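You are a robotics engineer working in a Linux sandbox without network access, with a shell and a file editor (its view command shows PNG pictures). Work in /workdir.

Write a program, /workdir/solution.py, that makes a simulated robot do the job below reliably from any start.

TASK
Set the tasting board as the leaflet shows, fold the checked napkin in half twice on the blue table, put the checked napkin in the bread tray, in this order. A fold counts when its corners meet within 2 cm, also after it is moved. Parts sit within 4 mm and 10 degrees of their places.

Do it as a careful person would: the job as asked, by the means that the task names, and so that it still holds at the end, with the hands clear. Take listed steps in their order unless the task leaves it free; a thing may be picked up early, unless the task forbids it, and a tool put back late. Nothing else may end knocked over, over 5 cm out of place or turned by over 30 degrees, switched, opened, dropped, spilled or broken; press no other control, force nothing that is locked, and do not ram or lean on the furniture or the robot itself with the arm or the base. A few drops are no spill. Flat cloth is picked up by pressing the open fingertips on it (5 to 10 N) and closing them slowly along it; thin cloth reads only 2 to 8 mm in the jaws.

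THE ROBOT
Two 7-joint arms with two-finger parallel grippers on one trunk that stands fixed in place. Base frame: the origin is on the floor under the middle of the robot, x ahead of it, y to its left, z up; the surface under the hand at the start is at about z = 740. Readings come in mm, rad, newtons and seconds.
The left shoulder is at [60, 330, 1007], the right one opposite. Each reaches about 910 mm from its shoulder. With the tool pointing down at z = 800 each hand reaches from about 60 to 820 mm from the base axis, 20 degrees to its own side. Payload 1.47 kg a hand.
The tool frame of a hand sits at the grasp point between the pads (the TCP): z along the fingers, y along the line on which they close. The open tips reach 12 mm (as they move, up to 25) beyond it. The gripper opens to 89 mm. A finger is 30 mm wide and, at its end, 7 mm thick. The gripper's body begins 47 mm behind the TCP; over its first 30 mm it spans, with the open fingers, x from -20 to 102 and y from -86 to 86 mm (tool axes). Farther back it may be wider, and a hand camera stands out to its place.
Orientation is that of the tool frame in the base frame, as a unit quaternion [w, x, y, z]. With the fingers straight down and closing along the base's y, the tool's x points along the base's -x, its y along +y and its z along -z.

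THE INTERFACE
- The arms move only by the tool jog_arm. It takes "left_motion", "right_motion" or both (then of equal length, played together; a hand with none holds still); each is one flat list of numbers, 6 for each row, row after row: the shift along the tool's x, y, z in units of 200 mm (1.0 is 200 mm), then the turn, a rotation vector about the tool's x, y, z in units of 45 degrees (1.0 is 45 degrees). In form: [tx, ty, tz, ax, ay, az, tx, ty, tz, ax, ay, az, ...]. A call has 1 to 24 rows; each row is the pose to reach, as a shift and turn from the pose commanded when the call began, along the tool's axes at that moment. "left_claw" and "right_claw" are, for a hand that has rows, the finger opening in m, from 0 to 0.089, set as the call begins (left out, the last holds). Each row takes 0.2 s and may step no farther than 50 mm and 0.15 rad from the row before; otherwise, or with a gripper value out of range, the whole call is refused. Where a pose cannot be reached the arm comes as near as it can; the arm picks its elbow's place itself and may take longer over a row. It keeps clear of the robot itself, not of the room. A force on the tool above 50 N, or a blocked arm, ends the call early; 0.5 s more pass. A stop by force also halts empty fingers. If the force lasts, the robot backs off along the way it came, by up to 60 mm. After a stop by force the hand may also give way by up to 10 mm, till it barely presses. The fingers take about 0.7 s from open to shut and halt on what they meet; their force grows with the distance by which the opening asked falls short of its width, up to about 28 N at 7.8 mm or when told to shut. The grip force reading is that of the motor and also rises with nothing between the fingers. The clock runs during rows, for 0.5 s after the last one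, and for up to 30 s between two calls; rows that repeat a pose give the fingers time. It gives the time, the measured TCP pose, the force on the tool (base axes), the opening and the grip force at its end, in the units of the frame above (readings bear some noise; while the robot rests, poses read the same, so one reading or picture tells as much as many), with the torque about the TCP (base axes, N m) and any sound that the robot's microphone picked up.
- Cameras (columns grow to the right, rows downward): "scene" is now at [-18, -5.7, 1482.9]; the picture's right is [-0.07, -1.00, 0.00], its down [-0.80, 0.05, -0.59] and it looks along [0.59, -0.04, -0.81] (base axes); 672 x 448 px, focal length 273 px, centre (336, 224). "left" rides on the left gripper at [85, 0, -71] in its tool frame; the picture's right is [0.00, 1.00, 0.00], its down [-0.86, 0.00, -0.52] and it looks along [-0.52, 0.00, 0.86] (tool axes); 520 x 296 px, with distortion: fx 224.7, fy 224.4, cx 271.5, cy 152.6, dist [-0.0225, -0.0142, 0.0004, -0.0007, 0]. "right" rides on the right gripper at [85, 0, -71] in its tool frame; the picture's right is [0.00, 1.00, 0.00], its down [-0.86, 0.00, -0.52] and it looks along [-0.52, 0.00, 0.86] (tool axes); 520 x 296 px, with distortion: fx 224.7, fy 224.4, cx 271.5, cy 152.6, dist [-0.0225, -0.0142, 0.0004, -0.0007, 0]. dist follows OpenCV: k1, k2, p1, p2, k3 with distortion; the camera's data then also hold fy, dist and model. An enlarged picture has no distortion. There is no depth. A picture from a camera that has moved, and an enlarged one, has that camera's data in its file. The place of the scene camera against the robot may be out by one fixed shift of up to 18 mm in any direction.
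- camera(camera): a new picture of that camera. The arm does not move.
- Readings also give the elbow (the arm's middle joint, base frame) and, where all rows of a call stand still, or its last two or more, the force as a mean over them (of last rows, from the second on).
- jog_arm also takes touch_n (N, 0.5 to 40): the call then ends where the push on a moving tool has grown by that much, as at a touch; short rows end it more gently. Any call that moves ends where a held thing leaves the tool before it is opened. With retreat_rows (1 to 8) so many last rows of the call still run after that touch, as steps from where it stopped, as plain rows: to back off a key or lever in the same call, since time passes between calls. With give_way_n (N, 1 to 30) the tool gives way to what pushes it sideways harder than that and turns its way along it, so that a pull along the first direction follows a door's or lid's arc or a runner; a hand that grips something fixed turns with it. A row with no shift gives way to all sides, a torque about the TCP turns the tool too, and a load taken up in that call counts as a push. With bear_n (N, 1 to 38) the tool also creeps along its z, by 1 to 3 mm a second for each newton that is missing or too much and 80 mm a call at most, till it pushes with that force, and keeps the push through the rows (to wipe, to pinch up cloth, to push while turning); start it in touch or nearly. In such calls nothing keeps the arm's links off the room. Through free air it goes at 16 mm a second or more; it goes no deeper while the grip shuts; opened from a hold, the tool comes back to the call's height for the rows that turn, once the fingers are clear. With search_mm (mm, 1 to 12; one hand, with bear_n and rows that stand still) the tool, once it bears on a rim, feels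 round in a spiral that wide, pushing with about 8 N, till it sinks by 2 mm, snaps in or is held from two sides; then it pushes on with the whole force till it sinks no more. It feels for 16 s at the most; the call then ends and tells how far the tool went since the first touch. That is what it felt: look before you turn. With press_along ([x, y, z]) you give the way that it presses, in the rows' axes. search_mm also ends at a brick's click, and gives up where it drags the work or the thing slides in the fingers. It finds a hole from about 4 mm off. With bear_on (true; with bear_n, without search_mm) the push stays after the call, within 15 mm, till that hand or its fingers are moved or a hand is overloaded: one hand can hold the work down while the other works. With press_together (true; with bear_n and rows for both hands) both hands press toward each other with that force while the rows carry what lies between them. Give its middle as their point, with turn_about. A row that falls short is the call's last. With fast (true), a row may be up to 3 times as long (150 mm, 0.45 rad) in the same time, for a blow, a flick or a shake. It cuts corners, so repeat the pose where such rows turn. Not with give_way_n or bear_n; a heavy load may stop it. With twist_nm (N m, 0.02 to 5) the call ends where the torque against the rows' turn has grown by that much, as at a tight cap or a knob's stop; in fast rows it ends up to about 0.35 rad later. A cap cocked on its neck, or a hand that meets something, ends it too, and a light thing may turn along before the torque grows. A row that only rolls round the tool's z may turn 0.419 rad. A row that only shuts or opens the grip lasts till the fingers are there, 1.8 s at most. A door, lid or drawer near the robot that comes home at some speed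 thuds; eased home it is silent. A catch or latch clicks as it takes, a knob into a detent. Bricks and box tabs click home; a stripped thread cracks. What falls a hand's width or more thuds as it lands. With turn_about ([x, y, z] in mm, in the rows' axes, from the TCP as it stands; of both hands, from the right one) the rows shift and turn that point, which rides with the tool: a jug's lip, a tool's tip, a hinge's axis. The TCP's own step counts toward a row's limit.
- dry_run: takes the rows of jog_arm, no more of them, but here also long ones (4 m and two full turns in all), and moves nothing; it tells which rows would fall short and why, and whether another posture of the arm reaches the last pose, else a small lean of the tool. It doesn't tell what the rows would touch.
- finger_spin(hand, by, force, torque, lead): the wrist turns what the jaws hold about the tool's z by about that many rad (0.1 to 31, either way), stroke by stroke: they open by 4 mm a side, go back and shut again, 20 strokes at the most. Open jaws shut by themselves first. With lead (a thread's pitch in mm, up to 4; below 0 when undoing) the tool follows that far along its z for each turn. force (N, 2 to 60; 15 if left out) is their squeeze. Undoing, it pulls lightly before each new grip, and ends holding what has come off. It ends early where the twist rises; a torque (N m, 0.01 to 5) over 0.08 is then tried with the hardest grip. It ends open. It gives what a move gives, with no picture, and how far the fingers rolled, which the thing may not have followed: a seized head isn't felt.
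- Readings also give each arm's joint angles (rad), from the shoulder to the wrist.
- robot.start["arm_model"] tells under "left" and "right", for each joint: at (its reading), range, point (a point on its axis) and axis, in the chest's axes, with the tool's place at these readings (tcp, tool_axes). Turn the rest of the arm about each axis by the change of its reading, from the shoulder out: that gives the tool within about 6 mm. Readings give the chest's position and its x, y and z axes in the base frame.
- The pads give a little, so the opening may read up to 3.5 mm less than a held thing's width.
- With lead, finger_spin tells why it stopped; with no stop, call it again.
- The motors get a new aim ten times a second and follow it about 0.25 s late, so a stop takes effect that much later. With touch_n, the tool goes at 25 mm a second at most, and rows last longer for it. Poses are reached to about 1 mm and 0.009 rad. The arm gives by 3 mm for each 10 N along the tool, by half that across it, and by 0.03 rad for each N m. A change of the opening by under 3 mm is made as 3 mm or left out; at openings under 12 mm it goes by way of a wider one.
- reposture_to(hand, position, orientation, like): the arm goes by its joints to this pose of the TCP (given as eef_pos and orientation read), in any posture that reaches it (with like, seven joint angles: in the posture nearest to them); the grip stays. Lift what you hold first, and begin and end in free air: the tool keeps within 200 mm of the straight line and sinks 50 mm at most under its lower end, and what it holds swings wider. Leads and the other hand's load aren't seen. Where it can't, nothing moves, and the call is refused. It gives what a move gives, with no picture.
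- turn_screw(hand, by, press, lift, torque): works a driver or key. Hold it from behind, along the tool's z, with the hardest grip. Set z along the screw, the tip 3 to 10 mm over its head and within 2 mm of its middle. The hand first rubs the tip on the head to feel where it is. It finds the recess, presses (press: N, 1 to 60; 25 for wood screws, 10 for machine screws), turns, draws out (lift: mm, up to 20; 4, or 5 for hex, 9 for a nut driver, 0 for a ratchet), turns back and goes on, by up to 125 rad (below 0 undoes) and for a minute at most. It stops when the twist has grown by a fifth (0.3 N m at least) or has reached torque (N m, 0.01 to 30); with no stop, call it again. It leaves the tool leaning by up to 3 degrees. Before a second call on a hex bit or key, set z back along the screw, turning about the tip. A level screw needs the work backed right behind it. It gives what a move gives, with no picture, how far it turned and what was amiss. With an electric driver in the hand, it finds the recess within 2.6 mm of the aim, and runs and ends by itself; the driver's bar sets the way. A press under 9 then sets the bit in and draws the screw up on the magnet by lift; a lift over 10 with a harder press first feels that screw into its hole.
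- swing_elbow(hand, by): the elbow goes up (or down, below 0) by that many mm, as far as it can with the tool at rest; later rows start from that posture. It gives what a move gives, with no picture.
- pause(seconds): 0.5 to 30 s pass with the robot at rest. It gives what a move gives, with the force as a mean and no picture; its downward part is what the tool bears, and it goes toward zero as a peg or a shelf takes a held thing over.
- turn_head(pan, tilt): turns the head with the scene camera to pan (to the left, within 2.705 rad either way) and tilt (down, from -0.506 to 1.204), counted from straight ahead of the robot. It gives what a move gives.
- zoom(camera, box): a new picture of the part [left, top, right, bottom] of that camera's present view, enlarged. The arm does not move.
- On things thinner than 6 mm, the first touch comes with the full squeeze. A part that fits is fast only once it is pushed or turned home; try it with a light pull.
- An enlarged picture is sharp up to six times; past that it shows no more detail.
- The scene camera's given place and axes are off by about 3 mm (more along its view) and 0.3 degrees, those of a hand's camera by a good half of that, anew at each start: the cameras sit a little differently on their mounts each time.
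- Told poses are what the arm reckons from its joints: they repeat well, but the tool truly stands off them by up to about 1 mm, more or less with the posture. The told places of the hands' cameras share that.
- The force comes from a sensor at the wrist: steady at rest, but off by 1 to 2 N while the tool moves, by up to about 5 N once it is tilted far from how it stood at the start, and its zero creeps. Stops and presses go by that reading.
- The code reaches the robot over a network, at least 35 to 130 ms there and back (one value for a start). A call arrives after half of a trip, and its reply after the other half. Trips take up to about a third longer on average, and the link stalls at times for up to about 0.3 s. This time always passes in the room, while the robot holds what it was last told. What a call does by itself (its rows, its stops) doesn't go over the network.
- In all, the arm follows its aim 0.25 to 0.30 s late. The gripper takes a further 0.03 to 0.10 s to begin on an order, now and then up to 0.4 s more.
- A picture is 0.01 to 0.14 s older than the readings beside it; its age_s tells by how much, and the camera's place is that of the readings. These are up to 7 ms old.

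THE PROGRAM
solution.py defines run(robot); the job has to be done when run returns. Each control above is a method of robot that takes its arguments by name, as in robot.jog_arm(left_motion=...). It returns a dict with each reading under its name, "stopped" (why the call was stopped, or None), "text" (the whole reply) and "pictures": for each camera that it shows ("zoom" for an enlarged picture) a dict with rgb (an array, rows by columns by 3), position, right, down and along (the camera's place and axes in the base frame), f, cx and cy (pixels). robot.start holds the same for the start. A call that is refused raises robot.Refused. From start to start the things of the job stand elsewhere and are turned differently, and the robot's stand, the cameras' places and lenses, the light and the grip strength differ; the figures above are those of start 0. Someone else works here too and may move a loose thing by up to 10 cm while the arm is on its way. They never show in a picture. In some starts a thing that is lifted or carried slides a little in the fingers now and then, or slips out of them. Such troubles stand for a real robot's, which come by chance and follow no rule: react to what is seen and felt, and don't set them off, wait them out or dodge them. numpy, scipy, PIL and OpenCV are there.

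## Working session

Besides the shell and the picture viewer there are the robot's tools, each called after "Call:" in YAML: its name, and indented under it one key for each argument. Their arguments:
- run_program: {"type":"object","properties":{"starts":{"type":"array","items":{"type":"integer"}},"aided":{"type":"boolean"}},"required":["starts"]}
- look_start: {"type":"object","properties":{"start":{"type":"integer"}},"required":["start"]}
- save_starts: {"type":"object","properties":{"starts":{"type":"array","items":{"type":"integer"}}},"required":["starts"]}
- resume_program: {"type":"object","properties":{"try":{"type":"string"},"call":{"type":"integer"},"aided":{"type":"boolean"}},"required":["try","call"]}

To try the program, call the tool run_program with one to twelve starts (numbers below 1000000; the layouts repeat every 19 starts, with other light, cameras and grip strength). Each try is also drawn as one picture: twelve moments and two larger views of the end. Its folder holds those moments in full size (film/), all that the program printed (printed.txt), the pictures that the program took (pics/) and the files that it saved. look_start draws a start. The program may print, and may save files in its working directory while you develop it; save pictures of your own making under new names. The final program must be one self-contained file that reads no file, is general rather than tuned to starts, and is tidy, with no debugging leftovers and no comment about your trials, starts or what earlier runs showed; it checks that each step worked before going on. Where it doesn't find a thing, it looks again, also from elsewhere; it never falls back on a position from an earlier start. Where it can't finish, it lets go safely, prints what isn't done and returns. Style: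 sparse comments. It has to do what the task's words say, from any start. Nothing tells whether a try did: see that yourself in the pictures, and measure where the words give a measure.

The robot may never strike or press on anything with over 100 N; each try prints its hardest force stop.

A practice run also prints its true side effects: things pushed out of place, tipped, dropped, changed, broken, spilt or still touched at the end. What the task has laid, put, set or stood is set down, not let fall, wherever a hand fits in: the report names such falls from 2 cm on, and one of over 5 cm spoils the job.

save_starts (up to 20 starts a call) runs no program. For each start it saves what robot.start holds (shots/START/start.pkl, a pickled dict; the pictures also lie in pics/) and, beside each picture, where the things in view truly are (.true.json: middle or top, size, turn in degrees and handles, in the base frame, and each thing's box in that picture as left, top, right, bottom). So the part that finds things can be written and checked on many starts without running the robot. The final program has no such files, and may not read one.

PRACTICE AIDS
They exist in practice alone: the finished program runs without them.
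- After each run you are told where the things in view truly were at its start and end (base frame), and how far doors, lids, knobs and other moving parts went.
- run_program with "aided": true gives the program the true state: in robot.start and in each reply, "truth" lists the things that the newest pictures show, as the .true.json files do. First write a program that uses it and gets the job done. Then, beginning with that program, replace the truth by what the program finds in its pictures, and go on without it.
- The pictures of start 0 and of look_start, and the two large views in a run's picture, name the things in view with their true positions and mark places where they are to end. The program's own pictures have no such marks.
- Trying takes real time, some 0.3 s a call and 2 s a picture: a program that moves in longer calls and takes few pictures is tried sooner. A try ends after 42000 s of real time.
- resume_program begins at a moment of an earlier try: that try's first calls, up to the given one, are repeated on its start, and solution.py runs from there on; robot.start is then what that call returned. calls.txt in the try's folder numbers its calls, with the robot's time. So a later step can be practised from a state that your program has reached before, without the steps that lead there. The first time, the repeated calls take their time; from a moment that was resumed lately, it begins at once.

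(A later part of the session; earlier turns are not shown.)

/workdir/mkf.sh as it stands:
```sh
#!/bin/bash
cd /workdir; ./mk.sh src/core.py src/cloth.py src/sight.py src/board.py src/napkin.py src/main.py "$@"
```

```bash
cd /workdir && cat src/board.py
```

```text
# ---------------------------------------------------------------- setting the board

CLEAR = 915.0


def low_route(survey, start, goal, obstacles, wary=2.5, own=70):
    """Points for the foot of a carried thing: low, and over bare table if it can be, so that a slip does no harm.

    An obstacle is a middle, the distance to keep from it and the height of its top.
    What the survey shows within `own` of the start is the thing itself.
    """
    cells, bare = survey.points[::5, ::5], survey.bare[::5, ::5]
    raised = (survey.board.distance(cells) < 35) | (bare < 26) & (apart(cells, start) >= own)
    height = np.where(raised, BOARD_TOP, TABLE)
    for centre, radius, top in obstacles:
        near = apart(cells, centre) < min(radius, apart(centre, start) - 8, apart(centre, goal) - 8)
        height[near] = np.maximum(height[near], top)
    cost = 1 + wary * np.clip(1 - bare / 45, 0, 1) + np.maximum(height - BOARD_TOP, 0) / 8 + survey.leaflet[::5, ::5]
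    index = np.arange(cost.size).reshape(cost.shape)
    links = [(index[1:-1, 1:-1].ravel(), np.roll(index, (i, j), (0, 1))[1:-1, 1:-1].ravel(), math.hypot(i, j))
             for i, j in itertools.product((-1, 0, 1), repeat=2) if i or j]
    a, b, w = (np.concatenate(v) for v in zip(*[(a, b, d * cost.ravel()[b]) for a, b, d in links]))
    cells = cells.reshape(-1, 3)
    first, last = (np.argmin(np.linalg.norm((cells - p)[:, :2], axis=1)) for p in (start, goal))
    before = dijkstra(sparse.csr_matrix((w, (a, b)), (cost.size,) * 2), indices=first, return_predecessors=True)[1]
    chain = [last]
    while before[chain[0]] >= 0:
        chain.insert(0, before[chain[0]])
    route = np.vstack([start, start, cells[chain[1:-1]], goal, goal])
    route[1:-1] = ndimage.uniform_filter1d(route, 3, axis=0)[1:-1]
    route[:, 2] = ndimage.maximum_filter1d(height.ravel()[[first, first, *chain[1:-1], last, last]], 5) + 14
    return route


def carry_along(arms, route, yaw, below, turn_at=0):
    """Takes the point `below` the TCP along the route, turning to `yaw` at one of its points."""
    before = arms.pose(R)[3]
    poses = [within_reach(R, p, before, below) for p in route[:turn_at + 1]]
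    arms.follow({R: poses + [within_reach(R, p, yaw, below) for p in route[turn_at:]]}, step=15)


def settle(arms, goal, below=0.0):
    """Goes to a pose, and on till the readings put the point `below` the TCP in its place."""
    arms.move({R: goal}, rest=1)
    for _ in range(3):
        error = goal[:3] - arms.tcp(R) + below * (axes(goal) - arms.tool(R))[:, 2]
        if np.linalg.norm(error) < 0.25:
            break
        arms.shift_by([R], error, rest=1)


def rise(arms):
    arms.move({R: within_reach(R, at_height(arms.tcp(R), max(CLEAR, arms.tcp(R)[2])), arms.pose(R)[3])})


def travel(arms, p, yaw, opening):
    rise(arms)
    arms.move({R: within_reach(R, at_height(p, CLEAR), yaw)}, {R: opening})


def camera_room(survey, p, yaw):
    """How far the hand's camera keeps from the leaflet, and the wrist from its stop; negative if they do not."""
    housing = [p - 105 * heading(yaw) + s * heading(yaw + PI / 2) for s in (-35, 35)]
    return min(15 - survey.value(survey.leaflet, housing).max() / 2, 100 * (2.75 - abs(wrap(yaw - middle_yaw(p)))))


def board_yaw(survey, p):
    """The yaw at which the jaws close across the board at p."""
    yaws = [wrist_yaw(survey.board.angle + a, p) for a in (0, PI)]
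    return max(yaws, key=lambda yaw: camera_room(survey, p, yaw) + math.cos(yaw) - 0.7 * math.sin(yaw))


def refit_board(arms, view, board):
    """The board by the part of the hand's picture that lies above the fingers; None if it is not there."""
    view.rgb = view.rgb[:int(view.project(arms.tcp(R) + arms.tool(R) @ [15, 0, 25])[1])]
    board, support = board.fitted(view, 5)
    return board if support > 16 else None


def press_down(arms, goal, depth, below):
    """Lowers what is held from `goal` till it bears. Returns the depth still missing and where it bears."""
    settle(arms, goal, below)
    force, torque = arms.force(R), arms.torque(R)
    arms.shift_by([R], (depth + 8) * axes(goal)[:, 2], touch_n=2.5, step=4)
    arms.shift_by([R], [0, 0, 0], rest=4, bear_n=4)
    force, torque = arms.force(R) - force, arms.torque(R) - torque
    contact = (np.cross(UP, torque) - below * at_height(force, 0)) / max(force[2], 1)
    return depth - (goal[2] - arms.tcp(R)[2]), contact


def back_up(arms, z):
    arms.move({R: shifted(arms.pose(R), (z - arms.tcp(R)[2]) * UP)}, step=6)


def glass_yaw(survey, glass, wanted):
    """The yaw nearest to `wanted` at which the open fingers and the camera have room at this glass."""
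    others = [(g, 28) for g in survey.glasses if apart(g, glass) > 30] + [(p, 4) for p in survey.rack]

    def room(yaw):
        gaps = [math.hypot(max(abs((p - glass) @ heading(yaw)) - 15, 0),
                           max(abs((p - glass) @ heading(yaw + PI / 2)) - 50, 0)) - r for p, r in others]
        return min(gaps + [camera_room(survey, glass, yaw), 8])

    return max((wrist_yaw(wanted + a, glass) for a in span(-PI, PI, PI / 18)),
               key=lambda yaw: room(yaw) - 0.5 * abs(yaw - wanted))


def pick_glass(arms, rim, yaw, levels):
    """Grips a glass that stands on one of these levels from above. Returns its rim's middle."""
    travel(arms, rim, yaw, 72)
    for _ in range(3):
        arms.move({R: within_reach(R, rim + 50 * UP, yaw)}, rest=1)
        view = arms.look(R, rim, 50)
        rims = [r for z in levels for r in find_rims(view, at_height(rim, z + RIM_HEIGHT), 20)]
        rim = fit_rim(view, max(rims, key=lambda r: r[0])[1], 5, 7) if rims else None
        if rim is None:
            break
        if apart(rim, arms.tcp(R)) < 5:
            arms.move({R: within_reach(R, rim + 30 * UP, yaw)})
            if arms.move({R: within_reach(R, rim - 5 * UP, yaw)}, touch_n=4):
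                break
            arms.grip({R: 42})
            if 46 < arms.width(R) < 57:
                return rim
            arms.grip({R: 72})
            break
    raise Failed("the glass is not where it was")


def rim_in_hand(arms, view, expected):
    """The middle of the held glass's rim in tool axes."""
    for slid in (0, 8, 16):
        rim = fit_rim(view, arms.tcp(R) + arms.tool(R) @ (expected + slid * UP), 7, 0)
        if rim is not None and arms.width(R) > 46:
            return (rim - arms.tcp(R)) @ arms.tool(R)
    raise Failed("the glass is not in the hand")


def seat_glass(arms, goal, below):
    """Lowers the held glass into the well under it, moving away from wherever it bears on the rim."""
    for allowed in (2, 2, 2, 3, 3, 5, 5):
        missing, contact = press_down(arms, goal, BOARD_TOP + 4 - SEAT, below)
        if missing < allowed:
            return
        back_up(arms, goal[2])
        goal = shifted(goal, -unit(contact) * (1.5 if missing < 8 else 2.5))
    raise Failed("the glass does not go into its well")


def release_glass(arms, well):
    """Lets go of the glass in its well and looks at it; if it leans, moves its foot under it."""
    seated, upright = arms.pose(R), at_height(well, SEAT + RIM_HEIGHT)
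    for allowed in (4.5, 4.5, 6, 12):
        arms.grip({R: 66})
        arms.move({R: shifted(seated, 62 * UP)}, {R: 76}, rest=1)
        rim = fit_rim(arms.look(R, upright, 45), upright, 10, 5)
        off = np.inf if rim is None else np.linalg.norm(rim - upright)
        if off < allowed:
            return
        if off > 18 or arms.move({R: seated}, touch_n=4):
            break
        arms.grip({R: 42})
        seated = shifted(seated, 2.5 * unit(at_height(rim - upright, 0)))
        arms.move({R: seated}, rest=1)
    raise Failed("the glass does not stand in its well")


def place_glass(arms, survey, filled):
    """Stands one more glass in a well. Returns the number of that well."""
    board = survey.board
    empty = [k for k in range(4) if k not in filled]
    survey.search(arms, lambda: survey.loose_glasses(filled))
    loose = survey.loose_glasses(filled)
    glass, k = min(itertools.product(loose, empty), key=lambda pair: apart(pair[0], board.wells[pair[1]]))
    yaw = board_yaw(survey, board.wells[k])
    levels = [TABLE] if board.distance(glass) > 10 else [SEAT, BOARD_TOP]
    rim = pick_glass(arms, glass, glass_yaw(survey, glass, yaw), levels)
    gripped = (rim - arms.tcp(R)) @ arms.tool(R)
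    first_seen = rim_in_hand(arms, arms.look(R), gripped)
    others = [g for g in loose if g is not glass] + [board.wells[j] for j in filled]
    obstacles = [(g, 80, SEAT + 90) for g in others] + [(p, 44, RACK_SEAT + CARD_HEIGHT) for p in survey.rack]
    route = low_route(survey, rim, board.wells[k], obstacles)
    edge = max(1, int(np.argmax([board.distance(p) < 60 for p in route])))
    held, way_back = gripped, route[:0]
    try:
        for leg in (route[:edge], route[edge:]):
            room = [min([apart(p, g) for g in others] + [80]) for p in leg]
            carry_along(arms, leg, yaw, held[2] + RIM_HEIGHT, int(np.argmax(room)))
            way_back = np.vstack([leg[::-1], way_back])
            arms.shift_by([R], [0, 0, 0])
            view = arms.look(R)
            slid = rim_in_hand(arms, view, first_seen) - first_seen
            held = gripped + slid * (np.linalg.norm(slid) > 4)
            seen = refit_board(arms, view, board)
            board = seen or board
        if not seen:
            raise Failed("the board is not where it was")
        below = held[2] + RIM_HEIGHT
        goal = within_reach(R, board.wells[k] + 4 * UP + held[0] * heading(yaw), wrap(board.angle, yaw, PI), below)
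        seat_glass(arms, goal, below)
    except Failed:
        if len(way_back) and arms.width(R) > 46:
            carry_along(arms, way_back, arms.pose(R)[3], held[2] + RIM_HEIGHT)
        raise
    release_glass(arms, board.wells[k])
    return k


def hand_room(survey, route, yaw, half_width=55):
    """How far the hand's body keeps from the glasses and the leaflet while the fingertips are on the table."""
    offsets = np.reshape(survey.board.wells, (-1, 1, 3)) - route
    gaps = np.hypot(np.maximum(np.abs(offsets @ heading(yaw) + 41) - 61, 0),
                    np.maximum(np.abs(offsets @ heading(yaw + PI / 2)) - half_width, 0))
    return min(gaps.min() - 28, *(camera_room(survey, p, yaw) + 5 for p in route))


def roomy_yaw(survey, route):
    yaws = wrist_yaw(PI + np.array(sorted(span(-PI, PI, PI / 12), key=abs)), route[0])
    return max(yaws, key=lambda yaw: min(hand_room(survey, np.array(route), yaw), 15))


def clear_spot(survey, colour):
    """A place on the bare table with room for a leaning hand to its left and right."""
    cells, bare = survey.points[::5, ::5], survey.bare[::5, ::5]
    bare = np.where(apart(cells, survey.cards[colour][0]) < 60, np.maximum(bare, 30), bare)
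    room = np.minimum(2 * bare, 80)
    cards = [top for c, (top, _) in survey.cards.items() if c != colour] + survey.board.slots
    for p, radius in [(card, 2) for card in cards] + [(well, RIM_RADIUS) for well in survey.board.wells]:
        offset = p - cells
        room = np.minimum(room, np.hypot(offset[..., 0], offset[..., 1] - offset[..., 1].clip(-150, 230)) - radius)
    return cells.reshape(-1, 3)[np.argmax(room - apart(cells, [480, -300]) / 8)]


def look_at_card(arms, survey, near, colour):
    """A picture of a fallen card from above, and the points at which it shows the card."""
    for _ in range(3):
        yaw = roomy_yaw(survey, [near])
        travel(arms, near, yaw, 54)
        arms.move({R: within_reach(R, at_height(near + 40 * heading(yaw), 880), yaw)}, rest=1)
        view = arms.look(R, at_height(near, TABLE), 70)
        face = card_face(view, near, colour)
        if face is None:
            break
        if apart(face.mean(0), near) < 25:
            return view, face
        near = face.mean(0)
    raise Failed(f"the {colour} card is not where it was")


def drag_card(arms, survey, route):
    """Draws a fallen card along the route under the shut fingertips, for as long as they stay on it."""
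    middle, yaw = route[0], roomy_yaw(survey, route)
    travel(arms, middle, yaw, 0)
    arms.move({R: within_reach(R, at_height(middle, SEAT + 95), yaw, SHUT)})
    touched = arms.move({R: within_reach(R, at_height(middle, TABLE - 5), yaw, SHUT)}, touch_n=2.5)
    if not touched or arms.tcp(R)[2] > TABLE + CARD_HEIGHT + SHUT:
        raise Failed("the fallen card is out of reach")
    for p in route:
        z = arms.tcp(R)[2] + SHUT * arms.tool(R)[2, 2]
        if z < TABLE + 1.2 or arms.move({R: within_reach(R, at_height(p, z), yaw, SHUT)}, step=4, rest=3, bear_n=4):
            return


def grip_edges(arms, goal, opening):
    """Takes a fallen card by its edges, with the fingertips on the table."""
    arms.move({R: shifted(goal, 50 * UP)}, {R: opening})
    arms.touch_down({R: goal})
    for gap in np.arange(opening, CARD_HEIGHT + 3, -8):
        arms.shift_by([R], [0, 0, 0], {R: gap}, rest=3, bear_n=2)
    arms.shift_by([R], 1.0 * UP)
    arms.grip({R: CARD_WIDTH - 8})
    if not arms.holds(R):
        raise Failed("the card is not in the hand")


def move_card(arms, route, opening, yaw, turned):
    """Takes a fallen card at `yaw`, carries it along the route and lays it down at the yaw `turned`."""
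    travel(arms, route[0], yaw, opening)
    grip_edges(arms, fingertips_at(at_height(route[0], TABLE), yaw, opening), opening)
    end = at_height(route[-1], arms.tcp(R)[2])
    turn = [pose(end + 32 * UP, a) for a in (yaw, turned) if turned != yaw]
    arms.follow({R: [pose(p + (end[2] - TABLE) * UP, yaw) for p in route] + turn}, step=15)
    arms.move({R: pose(end + UP, turned)}, step=5)
    arms.grip({R: opening})


def card_turn(survey, route, angle):
    """The yaws at which to take a flat card and to lay it down, so that its top points most to the left; or None."""
    def roomy(yaws, points):
        return [yaw for yaw in wrist_yaw(yaws, points[-1]) if hand_room(survey, points, yaw) > 12]

    takes, lays = roomy(angle + PI / 2 * np.arange(4), route), roomy(PI / 36 * np.arange(72), route[-1:])
    return min(itertools.product(takes, lays), default=None,
               key=lambda yaws: abs(wrap(angle + yaws[1] - yaws[0] - PI / 2)) + 0.01 * abs(yaws[1] - yaws[0]))


def lay_card_ready(arms, survey, colour):
    """Brings a fallen card to a clear spot, flat and with its top to the left. Returns its pose."""
    def way_from(p):
        return low_route(survey, p, spot, obstacles, wary=30)

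    near, spot = survey.cards[colour][0], clear_spot(survey, colour)
    obstacles = [(well, 90, SEAT + 90) for well in survey.board.wells] + [(p, 44, BOARD_TOP) for p in survey.rack]
    obstacles += [(top, 55, top[2]) for other, (top, _) in survey.cards.items() if other != colour]
    for _ in range(7):
        view, face = look_at_card(arms, survey, near, colour)
        flat = fit_flat_card(view, face, colour)
        if flat and apart(flat[0], spot) < 15 and abs(wrap(flat[1] - PI / 2)) < 0.15:
            return flat
        route = way_from(flat[0] if flat else face.mean(0))
        yaws = flat and card_turn(survey, route, flat[1])
        grips = ((p, wrist_yaw(a, p)) for p, a in wide_grips(view, face))
        grip = next(((p, a) for p, a in grips if hand_room(survey, np.vstack([p, route]), a, 86) > 8), None)
        if yaws:
            width = CARD_WIDTH if abs(math.cos(yaws[0] - flat[1])) > 0.5 else CARD_HEIGHT
            move_card(arms, route, width + 10, *yaws)
        elif grip:
            move_card(arms, way_from(grip[0]), WIDE, grip[1], grip[1])
        else:
            drag_card(arms, survey, route)
        near = arms.tcp(R)
    raise Failed(f"the {colour} card cannot be laid flat")


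def stand_card(arms, middle, angle):
    """Takes a flat card with a leaning hand and tips it upright. Returns its top edge and direction."""
    up = heading(angle)
    goal = fingertips_at(at_height(middle, TABLE), angle, 54, -up[:2])
    travel(arms, middle, angle, 54)
    arms.move({R: shifted(goal, 130 * UP)})
    grip_edges(arms, goal, 54)
    now, held = arms.pose(R), (middle - 1.5 * UP - arms.tcp(R)) @ arms.tool(R)
    turning = [shifted(now, np.r_[0, 0, 0, 0, a * up[:2]]) for a in np.linspace(0, PI / 2, 14)]
    arms.follow({R: [pose(middle + 35 * UP - axes(P) @ held, P[3], P[4:]) for P in turning]}, step=15, rest=2)
    arms.shift_by([R], -20 * UP, touch_n=2, step=3)
    arms.shift_by([R], [0, 0, 0], rest=4, bear_n=2)
    arms.grip({R: 56})
    arms.shift_by([R], 70 * UP, step=15)
    return at_height(middle, TABLE + CARD_HEIGHT), angle - PI / 2


def find_standing_card(arms, top, angle, colour, yaw):
    """Centres the hand over a card. Returns its top edge and direction, or None if it does not stand there."""
    travel(arms, top, yaw, 22)
    for height in (870, 845, 845, 845):
        arms.move({R: within_reach(R, at_height(top, height), wrap(angle, yaw, PI))}, rest=1)
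        view = arms.look(R, top, 40)
        face, found = card_face(view, top, colour), fit_card(view, top, angle, colour)
        if not found or face is not None and len(face) > 1100:
            return None
        if height < 870 and apart(found[0], top) < 1.5 and abs(found[1] - angle) < 0.03:
            return found
        top, angle = found
    return None


def pick_card(arms, survey, colour, turn):
    """Grips a card by its faces, standing it up first if it has fallen. Returns the middle of its top edge.

    A card in the rack is taken with the hand turned by `turn` against it, so that its front stays in front.
    """
    top, angle = survey.cards[colour]
    in_rack = abs(wrap(angle, -PI / 2, PI) + PI / 2) < 0.4
    yaw = wrist_yaw(wrap(angle, -PI / 2, PI) + turn, top) if in_rack else wrap(angle, middle_yaw(top), PI)
    found = find_standing_card(arms, top, angle, colour, yaw)
    if not found:
        top, angle = stand_card(arms, *lay_card_ready(arms, survey, colour))
        found = find_standing_card(arms, top, angle, colour, wrap(angle, middle_yaw(top), PI))
    if found:
        top, yaw = found[0], wrap(found[1], arms.pose(R)[3], PI)
        settle(arms, within_reach(R, top + 36 * UP, yaw))
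        if not arms.move({R: within_reach(R, top + 8 * UP, yaw)}, touch_n=4):
            arms.grip({R: 0})
            if 1.2 < arms.width(R) < 5:
                return top
        arms.grip({R: 22})
    raise Failed(f"the {colour} card is not where it was")


def slot_in(arms, goal, depth, below):
    """Lowers the held card into the slot under it, feeling for the slot if it bears on the rim."""
    along, across = heading(goal[3]), heading(goal[3] + PI / 2)
    for u, v in [*itertools.product((0, 1.3, -1.3), (0, 0.9, -0.9)), (0, 2.2), (0, -2.2)]:
        if press_down(arms, shifted(goal, u * along + v * across), depth, below)[0] < 5:
            return
        back_up(arms, goal[2])
    raise Failed("the card does not go into its slot")


def insert_card(arms, board, k, yaw, below):
    """Stands the held card on the wood beside its slot, looks, and moves it over into the slot."""
    arms.move({R: within_reach(R, board.slots[k] + 7 * board.front + 14 * UP, yaw, below)}, rest=1)
    board = refit_board(arms, arms.look(R), board) or board
    beside = within_reach(R, board.slots[k] + 7 * board.front + 12 * UP, wrap(board.angle, yaw, PI), below)
    slid = press_down(arms, beside, 12, below)[0]
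    if abs(slid) > 2:
        arms.grip({R: 12})
        arms.grip({R: 0})
    below += slid
    foot, outward = at_height(arms.tcp(R) + below * arms.tool(R)[:, 2], BOARD_TOP), -heading(arms.pose(R)[3])
    try:
        shift, turn = card_to_slot(arms.look(R, foot + 22 * outward, 22), foot, outward, board, k)
        goal = shifted(arms.pose(R), np.r_[shift + 3.5 * UP, turn])
    finally:
        back_up(arms, arms.tcp(R)[2] + 3.5)
    slot_in(arms, goal, BOARD_TOP + 2.5 - SEAT, below)
    return board


def look_at_slot(arms, board, k):
    """The top edge of the card in the k-th slot, or None, and whether it is home; the hand is over that slot."""
    top = at_height(board.slots[k], SEAT + CARD_HEIGHT)
    arms.move({R: within_reach(R, top + 48 * UP, arms.pose(R)[3])})
    arms.grip({R: 22}, rest=1)
    found = fit_card(arms.look(R, top, 35), top, board.angle, list(CARDS)[k])
    return found, bool(found) and abs((found[0] - top) @ board.along) < 5 and apart(found[0], top) < 10


def place_card(arms, survey, k, again):
    """Stands the k-th card in the k-th slot, with the face that was to the front still to the front."""
    board, colour = survey.board, list(CARDS)[k]
    yaw = board_yaw(survey, board.slots[k])
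    if again:
        travel(arms, board.slots[k], yaw, 22)
        found, home = look_at_slot(arms, board, k)
        if home:
            return
        if found and apart(found[0], board.slots[k]) < 15:
            survey.cards[colour] = found
    survey.search(arms, lambda: colour in survey.cards)
    top = pick_card(arms, survey, colour, yaw - board.angle)
    home, below = arms.pose(R), arms.tcp(R)[2] - top[2] + CARD_HEIGHT
    cards = [(slot, board.angle) for slot in board.slots[:k]]
    cards += [survey.cards[c] for c in list(CARDS)[k + 1:] if c in survey.cards]
    obstacles = [(well, 56, SEAT + 90) for well in board.wells]
    obstacles += [(p + u * heading(a), 32, SEAT + CARD_HEIGHT) for u in (-20, 0, 20) for p, a in cards]
    route = low_route(survey, top, board.slots[k] + 7 * board.front, obstacles, own=0)
    arms.shift_by([R], 18 * UP, step=6)
    room = [min([apart(p, o[0]) for o in obstacles] + [50]) for p in route]
    carry_along(arms, route, yaw, below, int(np.argmax(room)))
    try:
        board = insert_card(arms, board, k, yaw, below)
    except Failed:
        if arms.width(R) > 1.2:
            carry_along(arms, route[::-1], home[3], below, len(route) - 1 - int(np.argmax(room)))
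            slot_in(arms, shifted(home, 17 * UP), 17, below)
            arms.grip({R: 22})
        raise
    lean = 0.06 * board.front  # keeps the opening finger off the glass
    arms.move({R: shifted(arms.pose(R), np.r_[52 * lean, 0, -lean[:2]])}, {R: 13}, rest=3)
    if not look_at_slot(arms, board, k)[1]:
        raise Failed(f"the {colour} card does not stand in its slot")


def attempt(arms, step, tries=4):
    """Runs a step, and again after a failure; the step is told how often it has failed."""
    for failures in range(tries):
        try:
            return step(failures)
        except (Failed, arms.robot.Refused) as problem:
            make_safe(arms)
            if failures == tries - 1:
                raise Failed(str(problem))
            print(f"{problem}; trying again")


def make_safe(arms):
    """Sets down whatever the hands hold, and raises them."""
    for h in HANDS:
        if arms.holds(h):
            if arms.move({h: shifted(arms.pose(h), (TABLE + 15 - arms.tcp(h)[2]) * UP)}, touch_n=3, step=3):
                arms.grip({h: min(arms.width(h) + 14, OPEN)})
        elif not arms.asked[h]:
            arms.grip({h: 24})
        arms.shift_by([h], max(CLEAR - arms.tcp(h)[2], 0) * UP, give_way_n=25)


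def set_board(arms):
    def survey():
        nonlocal board
        seen = Survey(arms, board)
        board = seen.board
        return seen

    def calibrate(_):
        nonlocal board
        seen = survey()
        near = board.centre - 70 * X
        travel(arms, near, wrist_yaw(1.5 * PI, near), OPEN)
        arms.shift_by([R], [0, 0, 0], rest=3)
        arms.calibrate_hand(R)
        close, support = board.fitted(arms.look(R), 40)
        if support < 35:
            raise Failed("the board is not where it was")
        arms.calibrate_scene(seen.view, board.wells + board.slots, close.wells + close.slots)
        board = close

    board, filled = None, []
    attempt(arms, calibrate)
    for _ in range(4):
        filled.append(attempt(arms, lambda _: place_glass(arms, survey(), filled)))
    for k in range(4):
        attempt(arms, lambda failures: place_card(arms, survey(), k, failures), 5)
```

```bash
cd /workdir && cat src/cloth.py src/napkin.py && cat mk.sh dev/m_log.py dev/logged.py
```

```text
# ---------------------------------------------------------------- seeing the napkin

NAPKIN, CHECK = 360.0, 15.0
CLOTH = TABLE + 1


def largest(mask):
    labels, count = ndimage.label(mask)
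    return labels == 1 + np.argmax(np.bincount(labels.ravel())[1:]) if count else mask


class Cloth:
    """The napkin's outline and checks as a picture shows them around a point."""

    def __init__(self, view, near, radius, step=1.0):
        self.view, self.origin, self.radius, self.step = view, np.array(near, float), radius, step
        steps = span(-radius, radius, step)
        points = grid(self.origin, X, steps, Y, steps)
        r, g, b = channels(cv2.GaussianBlur(view.sample(points), (0, 0), 0.8))
        red = ndimage.binary_opening((r > 2 * g) & (g < 1.4 * b) & (r > 25), np.ones((int(4 / step),) * 2))
        near_red = ndimage.distance_transform_edt(~red) * step < 25 if red.any() else red
        mask = near_red & (r > 0.88 * b) & ((g < 1.33 * b) | (r > 2 * g)) & ((r > 1.3 * g) | (r > 60))
        mask = ndimage.binary_opening(mask & view.sees(points), np.ones((int(3 / step),) * 2))
        self.mask = ndimage.binary_fill_holes(largest(ndimage.binary_closing(mask, np.ones((3, 3)))))
        self.points = points[self.mask]
        self.area = len(self.points) * step ** 2

    def frame(self, turn=0.0):
        """Middle, turn (the one nearest to `turn`) and size of the rectangle round the outline."""
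        angle = wrap(math.radians(cv2.minAreaRect(self.points[:, :2].astype(np.float32))[2]), turn, PI / 2)
        ahead, left = heading(angle), heading(angle + PI / 2)
        uv = (self.points - self.origin) @ np.array([ahead, left]).T
        middle = (uv.min(0) + uv.max(0)) / 2
        return self.origin + middle[0] * ahead + middle[1] * left, angle, np.ptp(uv, axis=0)

    def corner(self, outward):
        if not self.area:
            raise Failed("the napkin is not where it was")
        return self.points[np.argmax(self.points @ outward)] + 0.5 * self.step * unit(outward)

    def covers(self, points):
        index = ((points - self.origin)[..., :2] + self.radius) / self.step
        return ndimage.map_coordinates(self.mask.astype(np.float32), np.moveaxis(index, -1, 0), order=1) > 0.5

    def edge(self, p, outward, reach=25.0):
        """Where the outline crosses the line through p, within `reach` of it."""
        steps = span(-reach, reach, self.step / 2)
        inside = self.covers(p + steps[:, None] * outward)
        if not inside.any() or inside[-1]:
            raise Failed("the napkin's edge is not where it was")
        return p + steps[np.flatnonzero(inside)[-1]] * outward

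    def check_line(self, p, along, sign=None):
        """The border between two checks nearest to p, and its sign: +1 where red follows white."""
        steps = span(-2.2 * CHECK, 2.2 * CHECK, 0.5)
        r, g, b = channels(self.view.sample(grid(p, along, steps, np.cross(UP, along), span(-10, 10, 0.5))))
        redness, window = np.log(r / g).mean(1), np.hanning(len(steps))
        wave = np.sum(window * (redness - np.average(redness, weights=window)) * np.exp(-1j * PI * steps / CHECK))
        rising = -np.angle(wave) * CHECK / PI - CHECK / 2
        offsets = {1: wrap(rising, 0, 2 * CHECK), -1: wrap(rising + CHECK, 0, 2 * CHECK)}
        sign = sign or min(offsets, key=lambda s: abs(offsets[s]))
        return p + offsets[sign] * along, sign


def find_napkin(arms, folds, turn=0.0):
    """The napkin, which has to have the size that so many folds give it."""
    def outline(view):
        napkin = Cloth(view, [520, 100, CLOTH + 4 * folds], 600, 2.0)
        if napkin.area < 8000:
            raise Failed("the napkin is not in sight")
        middle, _, size = napkin.frame()
        radius = np.linalg.norm(size) / 2 + 10
        napkin = Cloth(arms.look(view.camera, middle, radius), middle, radius + 20)
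        wanted = NAPKIN / np.array([[1, 1], [1, 2], [2, 2]][folds])
        if np.abs(napkin.frame(turn)[2] - 1.03 * wanted).max() > 25 or napkin.area < 0.8 * wanted.prod():
            raise Failed(f"the napkin does not lie {('open', 'folded once', 'folded twice')[folds]}")
        return napkin

    return arms.find(outline, L, 60)


# ---------------------------------------------------------------- folding the napkin

BITE, OFF_MIDDLE = 35.0, 45.0


class Strip:
    """The once-folded napkin: u counts from its near end, v from its open edge to the crease."""

    def __init__(self, middle, angle=PI / 4):
        self.middle, self.angle = middle, angle
        self.along, self.across = heading(angle), heading(angle - PI / 2)

    def point(self, u, v, z=0.0):
        return self.middle + (u - NAPKIN / 2) * self.along + (v - NAPKIN / 4) * self.across + z * UP

    def hold(self, hand, p, degrees, lean):
        """The pose with the shut fingertips at p, turned by so many degrees against the strip."""
        return within_reach(hand, p, self.angle + math.radians(degrees), SHUT, lean)


def place_for_strip(view):
    """A free stretch of table on which both arms reach the once-folded napkin."""
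    points = grid(CLOTH * UP, X, span(100, 1000, 4), Y, span(-600, 600, 4))
    rgb = view.sample(points)
    table = table_top(rgb)
    napkin = ndimage.binary_dilation(Cloth(view, [520, 0, CLOTH], 600, 2.0).covers(points), iterations=2)
    free = ndimage.binary_closing(is_table(rgb) | napkin, iterations=2) | ~ndimage.binary_erosion(table, iterations=6)
    strips = Strip(grid(CLOTH * UP, X, span(440, 620, 5), Y, span(-160, 160, 5)).reshape(-1, 3))

    def room(mask, vs):
        inside = 4 * (ndimage.distance_transform_edt(mask) - ndimage.distance_transform_edt(~mask))
        covered = np.array([strips.point(u, v) for u in span(0, 375, 15) for v in vs])
        index = np.moveaxis((covered - points[0, 0])[..., :2] / 4, -1, 0)
        return ndimage.map_coordinates(inside, index, order=1, mode="nearest").min(0)

    cramped = np.maximum(25 - room(table, [-5, 185]), 0) + np.maximum(25 - room(free, span(-45, 195, 15)), 0)
    stretch = sum(np.maximum(apart(strips.point(u, 150), SHOULDERS[h]) - reach, 0)
                  for h, u, reach in ((R, 352, 760), (L, 210, 645), (L, 210, 660)))
    return Strip(strips.middle[np.argmin(3 * cramped + stretch + apart(strips.middle, [520, -20]) / 5)])


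def pinch(arms, goals, gaps, drift=np.zeros(3)):
    """Presses the open fingertips on the cloth and closes them along it, gap by gap. Returns the poses then.

    With `drift` the hand moves along, a step ahead of the jaws, so that the finger on that side stays put.
    """
    def pressing(way):
        now = {}
        for h, P in goals.items():
            down = axes(P)[:, 2]
            now[h] = shifted(P, drift * way + down * (arms.tcp(h)[2] - P[2]) / down[2])
        return now

    arms.touch_down(goals)
    arms.move(pressing(0), rest=3, bear_n=7)
    for gap in gaps:
        way = (gaps[0] - max(gap - 4, 3)) / 2
        arms.play({h: [P] for h, P in pressing(way).items()}, {h: gap for h in goals}, bear_n=7)
    arms.grip({h: 0 for h in goals}, rest=0)
    base = pressing(way)
    arms.move({h: shifted(P, 12 * UP) for h, P in base.items()})
    check_hold(arms, goals)
    return base


def check_hold(arms, hands):
    if not all(arms.holds(h) for h in hands):
        raise Failed("the napkin is not in the fingers")


def let_go(arms, hands):
    arms.grip({h: 24 for h in hands}, rest=2)
    arms.shift_by(hands, 100 * UP)


def pinch_fold(arms, hand, spot, inward, yaw):
    """Pinches a folded edge against a finger that stays put on the cloth. Returns the pose and the way inward."""
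    def over(p, turn=0.0):
        return fingertips_at(p, min(yaw + turn, 2 * PI + bearing(p - SHOULDERS[hand])), opening)

    spot, toward_camera, opening = at_height(spot, CLOTH + 6), -heading(yaw), BITE + 9
    arms.follow({hand: [over(spot + 120 * UP), over(spot + 60 * UP)]}, {hand: opening}, rest=2)
    close = Cloth(arms.look(hand), spot, 110, 0.5)
    ends = [close.edge(spot + s * toward_camera, -inward, 30) for s in (-5, 55)]
    turn = wrap(bearing(ends[1] - ends[0]) - bearing(toward_camera))
    inward = heading(bearing(inward) + turn)
    goal = over(at_height(ends[0] + 5 * toward_camera + (BITE - opening / 2) * inward, CLOTH + 1), turn)
    return pinch(arms, {hand: goal}, [*np.arange(opening, 5, -4), 0], inward)[hand], inward


def middle_line(arms, napkin):
    """Poses for pinching the open napkin at both ends of its middle line, measured by the hands' cameras."""
    middle, angle, size = napkin.frame()
    ahead, left = heading(angle), heading(angle + PI / 2)
    outward, inward_yaw = {L: left, R: -left}, {L: PI / 2, R: 1.5 * PI}
    arms.move({h: pose(at_height(middle + o * (size[1] / 2 - 10), 890), inward_yaw[h] + angle)
               for h, o in outward.items()}, {L: OPEN, R: OPEN}, rest=2)
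    seen, corners, spots, sign = [], [], {}, None
    for h, o in outward.items():
        arms.calibrate_hand(h)
        side = Cloth(arms.look(h), middle + o * size[1] / 2, 250)
        seen += [napkin.corner(o + ahead), napkin.corner(o - ahead)]
        corners += [side.corner(o + ahead), side.corner(o - ahead)]
        spots[h], sign = side.check_line(side.edge(np.mean(corners[-2:], 0), o) - 20.5 * o, ahead, sign)
    if apart(seen, corners).max() > 22:
        raise Failed("the napkin is not where it was")
    turn = bearing(spots[L] - spots[R]) - PI / 2
    goals = {h: fingertips_at(p, inward_yaw[h] + turn, 40) for h, p in spots.items()}
    arms.move({h: shifted(P, 45 * UP) for h, P in goals.items()}, {L: 40, R: 40}, rest=1)
    for h, o in outward.items():
        close, edge = Cloth(arms.look(h), spots[h], 70, 0.5), spots[h] + 20.5 * o
        if apart([close.edge(edge, o, 10), close.check_line(spots[h], ahead, sign)[0]], [edge, spots[h]]).max() > 4:
            raise Failed("the napkin is not where it was")
    arms.calibrate_scene(napkin.view, seen, corners)
    return goals


def first_fold(arms):
    """Lifts the napkin by its middle line, turns it and lays it down doubled; the right hand keeps hold."""
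    arms.park(yaws={L: PI / 2, R: 1.5 * PI})
    napkin = find_napkin(arms, folds=0)
    strip = place_for_strip(arms.look("scene"))
    base = pinch(arms, middle_line(arms, napkin), [40, 14, 0])
    centre, turn = (base[L][:3] + base[R][:3]) / 2, strip.angle - base[L][3]
    way = [(centre + t * (strip.point(180, -67) - centre), t, 197) for t in np.linspace(0, 1, 6)]
    way += [(strip.point(180, v), 1, z) for v, z in ((-42, 168), (9, 122), (60, 71), (103, 34), (137, 14), (158, 10))]
    routes = {h: [] for h in HANDS}
    for (p, share, z), (h, P) in itertools.product(way, base.items()):
        tips = p + Rotation.from_rotvec(share * turn * UP).apply(P[:3] - centre)
        routes[h].append(within_reach(h, at_height(tips, P[2] - SHUT + z), P[3] + share * turn, SHUT))
    arms.follow(routes, step=20)
    let_go(arms, [L])
    return strip


def take_open_corner(arms, strip):
    """Stands the strip's near end on edge with the right hand, so that the left can grip both layers by their faces."""
    def raised(u, v, share):
        return foot + Rotation.from_rotvec(-share * PI / 2 * hinge).apply(strip.point(u, v) - foot)

    foot, hinge, left = strip.point(10, 0), heading(strip.angle - PI / 4), heading(strip.angle + PI / 4)
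    raising = [strip.hold(R, raised(20, 158, t) + 10 * (1 - t) * UP, 180 - 45 * t, -0.6 * t * hinge)
               for t in span(0, 1, 0.25)]
    arms.follow({R: raising[1:]}, step=15, rest=2)
    goal = strip.hold(L, raised(31, 52, 1) - 4 * left, 135, hinge)
    before = shifted(goal, -55 * axes(goal)[:, 2])
    approach = [pose(at_height(before[:3] + 40 * hinge + 190 * left, 900), goal[3]),
                shifted(before, 40 * left + 50 * UP), before]
    arms.follow({L: approach[:2]}, {L: 85})
    arms.last = arms.robot.swing_elbow(hand=L, by=300)
    arms.move({L: before})
    arms.move({L: goal}, step=15, rest=1)
    for opening in (60, 40, 20, 0, 0):
        arms.grip({L: opening}, rest=0)
    try:
        check_hold(arms, HANDS)
    except Failed:
        arms.grip({L: 60})
        arms.follow({L: approach[::-1]})
        arms.follow({R: raising[::-1]}, step=15)
        raise


def flip(arms, strip):
    """Carries the strip's near end over onto its far end, by the crease and by the open corner."""
    crease = [(130, 146, 120, 90, 0.55), (200, 151, 125, 65, 0.45), (280, 150, 95, 40, 0.25),
              (339, 149, 45, 28, 0.05), (354, 149, 14, 25, 0)]
    corner = [(110, 49, 100, 0.3, 0), (200, 49, 125, 0.33, 0), (280, 48, 95, 0.4, 0.15),
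              (335, 47, 45, 0.45, 0.25), (351, 47, 18, 0.45, 0.25)]
    along, across = strip.along, strip.across
    arms.follow({R: [strip.hold(R, strip.point(*p), turn, -lean * across) for *p, turn, lean in crease],
                 L: [strip.hold(L, strip.point(*p), 90, lean * across - back * along) for *p, lean, back in corner]},
                step=20)
    arms.grip({L: 16, R: 24}, rest=1)
    out = -arms.tool(L)[:, 2]
    away = {R: (25 * UP, 70 * UP - 20 * along, 130 * UP - 120 * along),
            L: (25 * out + 10 * along, 70 * out + 20 * along, 150 * out - 40 * across)}
    arms.follow({h: [shifted(arms.pose(h), step) for step in away[h]] for h in HANDS}, step=15)


def second_fold(arms, strip):
    """Folds the strip in half, taking hold of its crease again if it has slipped. Returns how it is turned."""
    arms.park([L] if arms.holds(R) else HANDS)
    seen = Strip(*find_napkin(arms, 1, strip.angle).frame(strip.angle)[:2])
    if not arms.holds(R) or apart(seen.middle, strip.middle) > 20:
        strip = Strip(seen.point(175, 92), seen.angle)
        let_go(arms, [R])
        pinch_fold(arms, R, strip.point(20, 176), -strip.across, strip.angle + PI)
    take_open_corner(arms, strip)
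    flip(arms, strip)
    arms.park()
    return find_napkin(arms, 2, strip.angle).frame(strip.angle)[1]


def fold_napkin(arms):
    """Folds the napkin twice. Returns the bearing from its second fold to its loose ends."""
    strip = attempt(arms, lambda _: first_fold(arms))
    return attempt(arms, lambda _: second_fold(arms, strip), 3)


# ---------------------------------------------------------------- putting the napkin in the tray

TRAY_SIZE, TRAY_RIM = (255.0, 255.0), 770.0


class Tray:
    """The bread tray; `way` is the direction across it that points most to the left."""

    def __init__(self, view):
        centre, angle = find_block(view, TRAY_SIZE, TRAY_RIM, "tray")
        marks = outline_marks(view, centre, angle, TRAY_SIZE)
        self.centre, angle, _ = fit_edges(view, centre, angle, marks, (14, 6, 4), 2.0)
        self.way = heading(wrap(angle, PI / 2, PI / 2))
        self.side = np.cross(UP, self.way)

    def distance(self, p):
        """How far p is outside the tray's outline."""
        return np.abs((p - self.centre) @ np.c_[self.way, self.side]).max(-1) - TRAY_SIZE[0] / 2

    def has_moved(self, view):
        ground = grid(at_height(self.centre, TABLE), self.way, span(-110, 110, 5), self.side, span(-110, 110, 5))
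        return is_table(view.sample(ground)).mean() > 0.06


def tow(start, outward, tray):
    """Poses that draw the napkin behind the hand, round in a curve and over the rim, and square it in the tray.

    `outward` is the bearing that its held edge faces; held off the middle, it trails at a slant.
    """
    trail, slant = math.hypot(73, OFF_MIDDLE), math.atan2(OFF_MIDDLE, 73)
    turn, way = outward + 0.8 * slant, heading(bearing(tray.way) + 0.4 * slant)
    middle, yaw, route = start[:3] - trail * heading(turn), start[3] - turn, []
    for _ in range(300):
        rest = tray.centre - 10 * way - middle
        ahead, aside = rest @ way, rest @ np.cross(UP, way)
        if ahead < 2:
            break
        steer = math.atan2(aside, max(35, 0.35 * ahead)) if ahead > 35 else 0.65 * slant
        turn += np.clip(bearing(way) + steer - turn, -0.078, 0.078)
        middle = middle + 5 * heading(turn)
        hand = middle + trail * heading(turn)
        lift = min(np.interp(ahead, [5, 50], [15, 50]), np.interp(tray.distance(hand), [45, 90], [50, 20]))
        route.append(pose(at_height(hand, start[2] + lift), yaw + turn))
    return route[::-4][::-1]


def put_in_tray(arms, angle):
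    """Takes the folded napkin by its second fold and draws it, low, into the tray."""
    def look():
        arms.park(yaws={L: 1.5 * PI})
        tray, napkin = arms.find(Tray, L, 430), find_napkin(arms, 2, angle)
        return tray, napkin, np.mean(tray.distance(napkin.points) < 0) > 0.95

    def carry(_):
        nonlocal angle
        tray, napkin, done = look()
        if done:
            return
        middle, angle, size = napkin.frame(angle)
        spot = middle - heading(angle) * size[0] / 2 + heading(angle - PI / 2) * OFF_MIDDLE
        base, inward = pinch_fold(arms, L, spot, heading(angle), angle + 1.5 * PI)
        route = tow(base, bearing(inward) + PI, tray)
        rim = max(1, int(np.argmax([tray.distance(P[:3]) < 75 for P in route])))
        try:
            arms.follow({L: route[:rim]}, step=20)
            check_hold(arms, [L])
            if tray.has_moved(arms.look("scene")):
                raise Failed("the tray is not where it was")
            arms.follow({L: route[rim - 1:]}, step=8)
        finally:
            angle += arms.pose(L)[3] - base[3]
        let_go(arms, [L])
        if not look()[2]:
            raise Failed("the napkin does not lie in the tray")

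    attempt(arms, carry)
#!/bin/bash
cd /workdir; cat "$@" > solution.py; rm -f /tmp/variant_*; python3 -m py_compile solution.py


_run=run
def run(robot): _run(Logged(robot))


class Logged:
    def __init__(s, robot):
        s.r = robot; s.f = open('log.txt', 'w'); s.n = 0; s.start = robot.start; s.Refused = robot.Refused
    def __getattr__(s, k):
        fn = getattr(s.r, k)
        def call(**a):
            import sys
            fr = sys._getframe(1); names = []
            while fr and len(names) < 4 and fr.f_code.co_name != 'run':
                if fr.f_code.co_name not in ('play', 'follow', 'move', 'shift_by', '<lambda>', 'attempt', '<listcomp>', '<dictcomp>'): names.append(fr.f_code.co_name)
                fr = fr.f_back
            r = fn(**a); s.n += 1
            t = f"{s.n} {k[:6]} {'<'.join(names)}"
            for h in ('left', 'right'):
                if h + '_motion' in a and h + '_eef_pos' in r:
                    t += f" | {h[0]} {np.round(r[h+'_eef_pos'],1).tolist()} F{np.round(r[h+'_wrist_force'],1).tolist()} w{r[h+'_width']}"
            if r.get('stopped'): t += ' STOP ' + r['stopped'][:70]
            s.f.write(t + '\n'); s.f.flush()
            return r
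        return call
```

```bash
cd /workdir && sed -i '/board.support = support/d' src/sight.py && cp -r src src_bak13 && ./mkf.sh dev/logged.py dev/m_log.py
```

```text
(no output)
```

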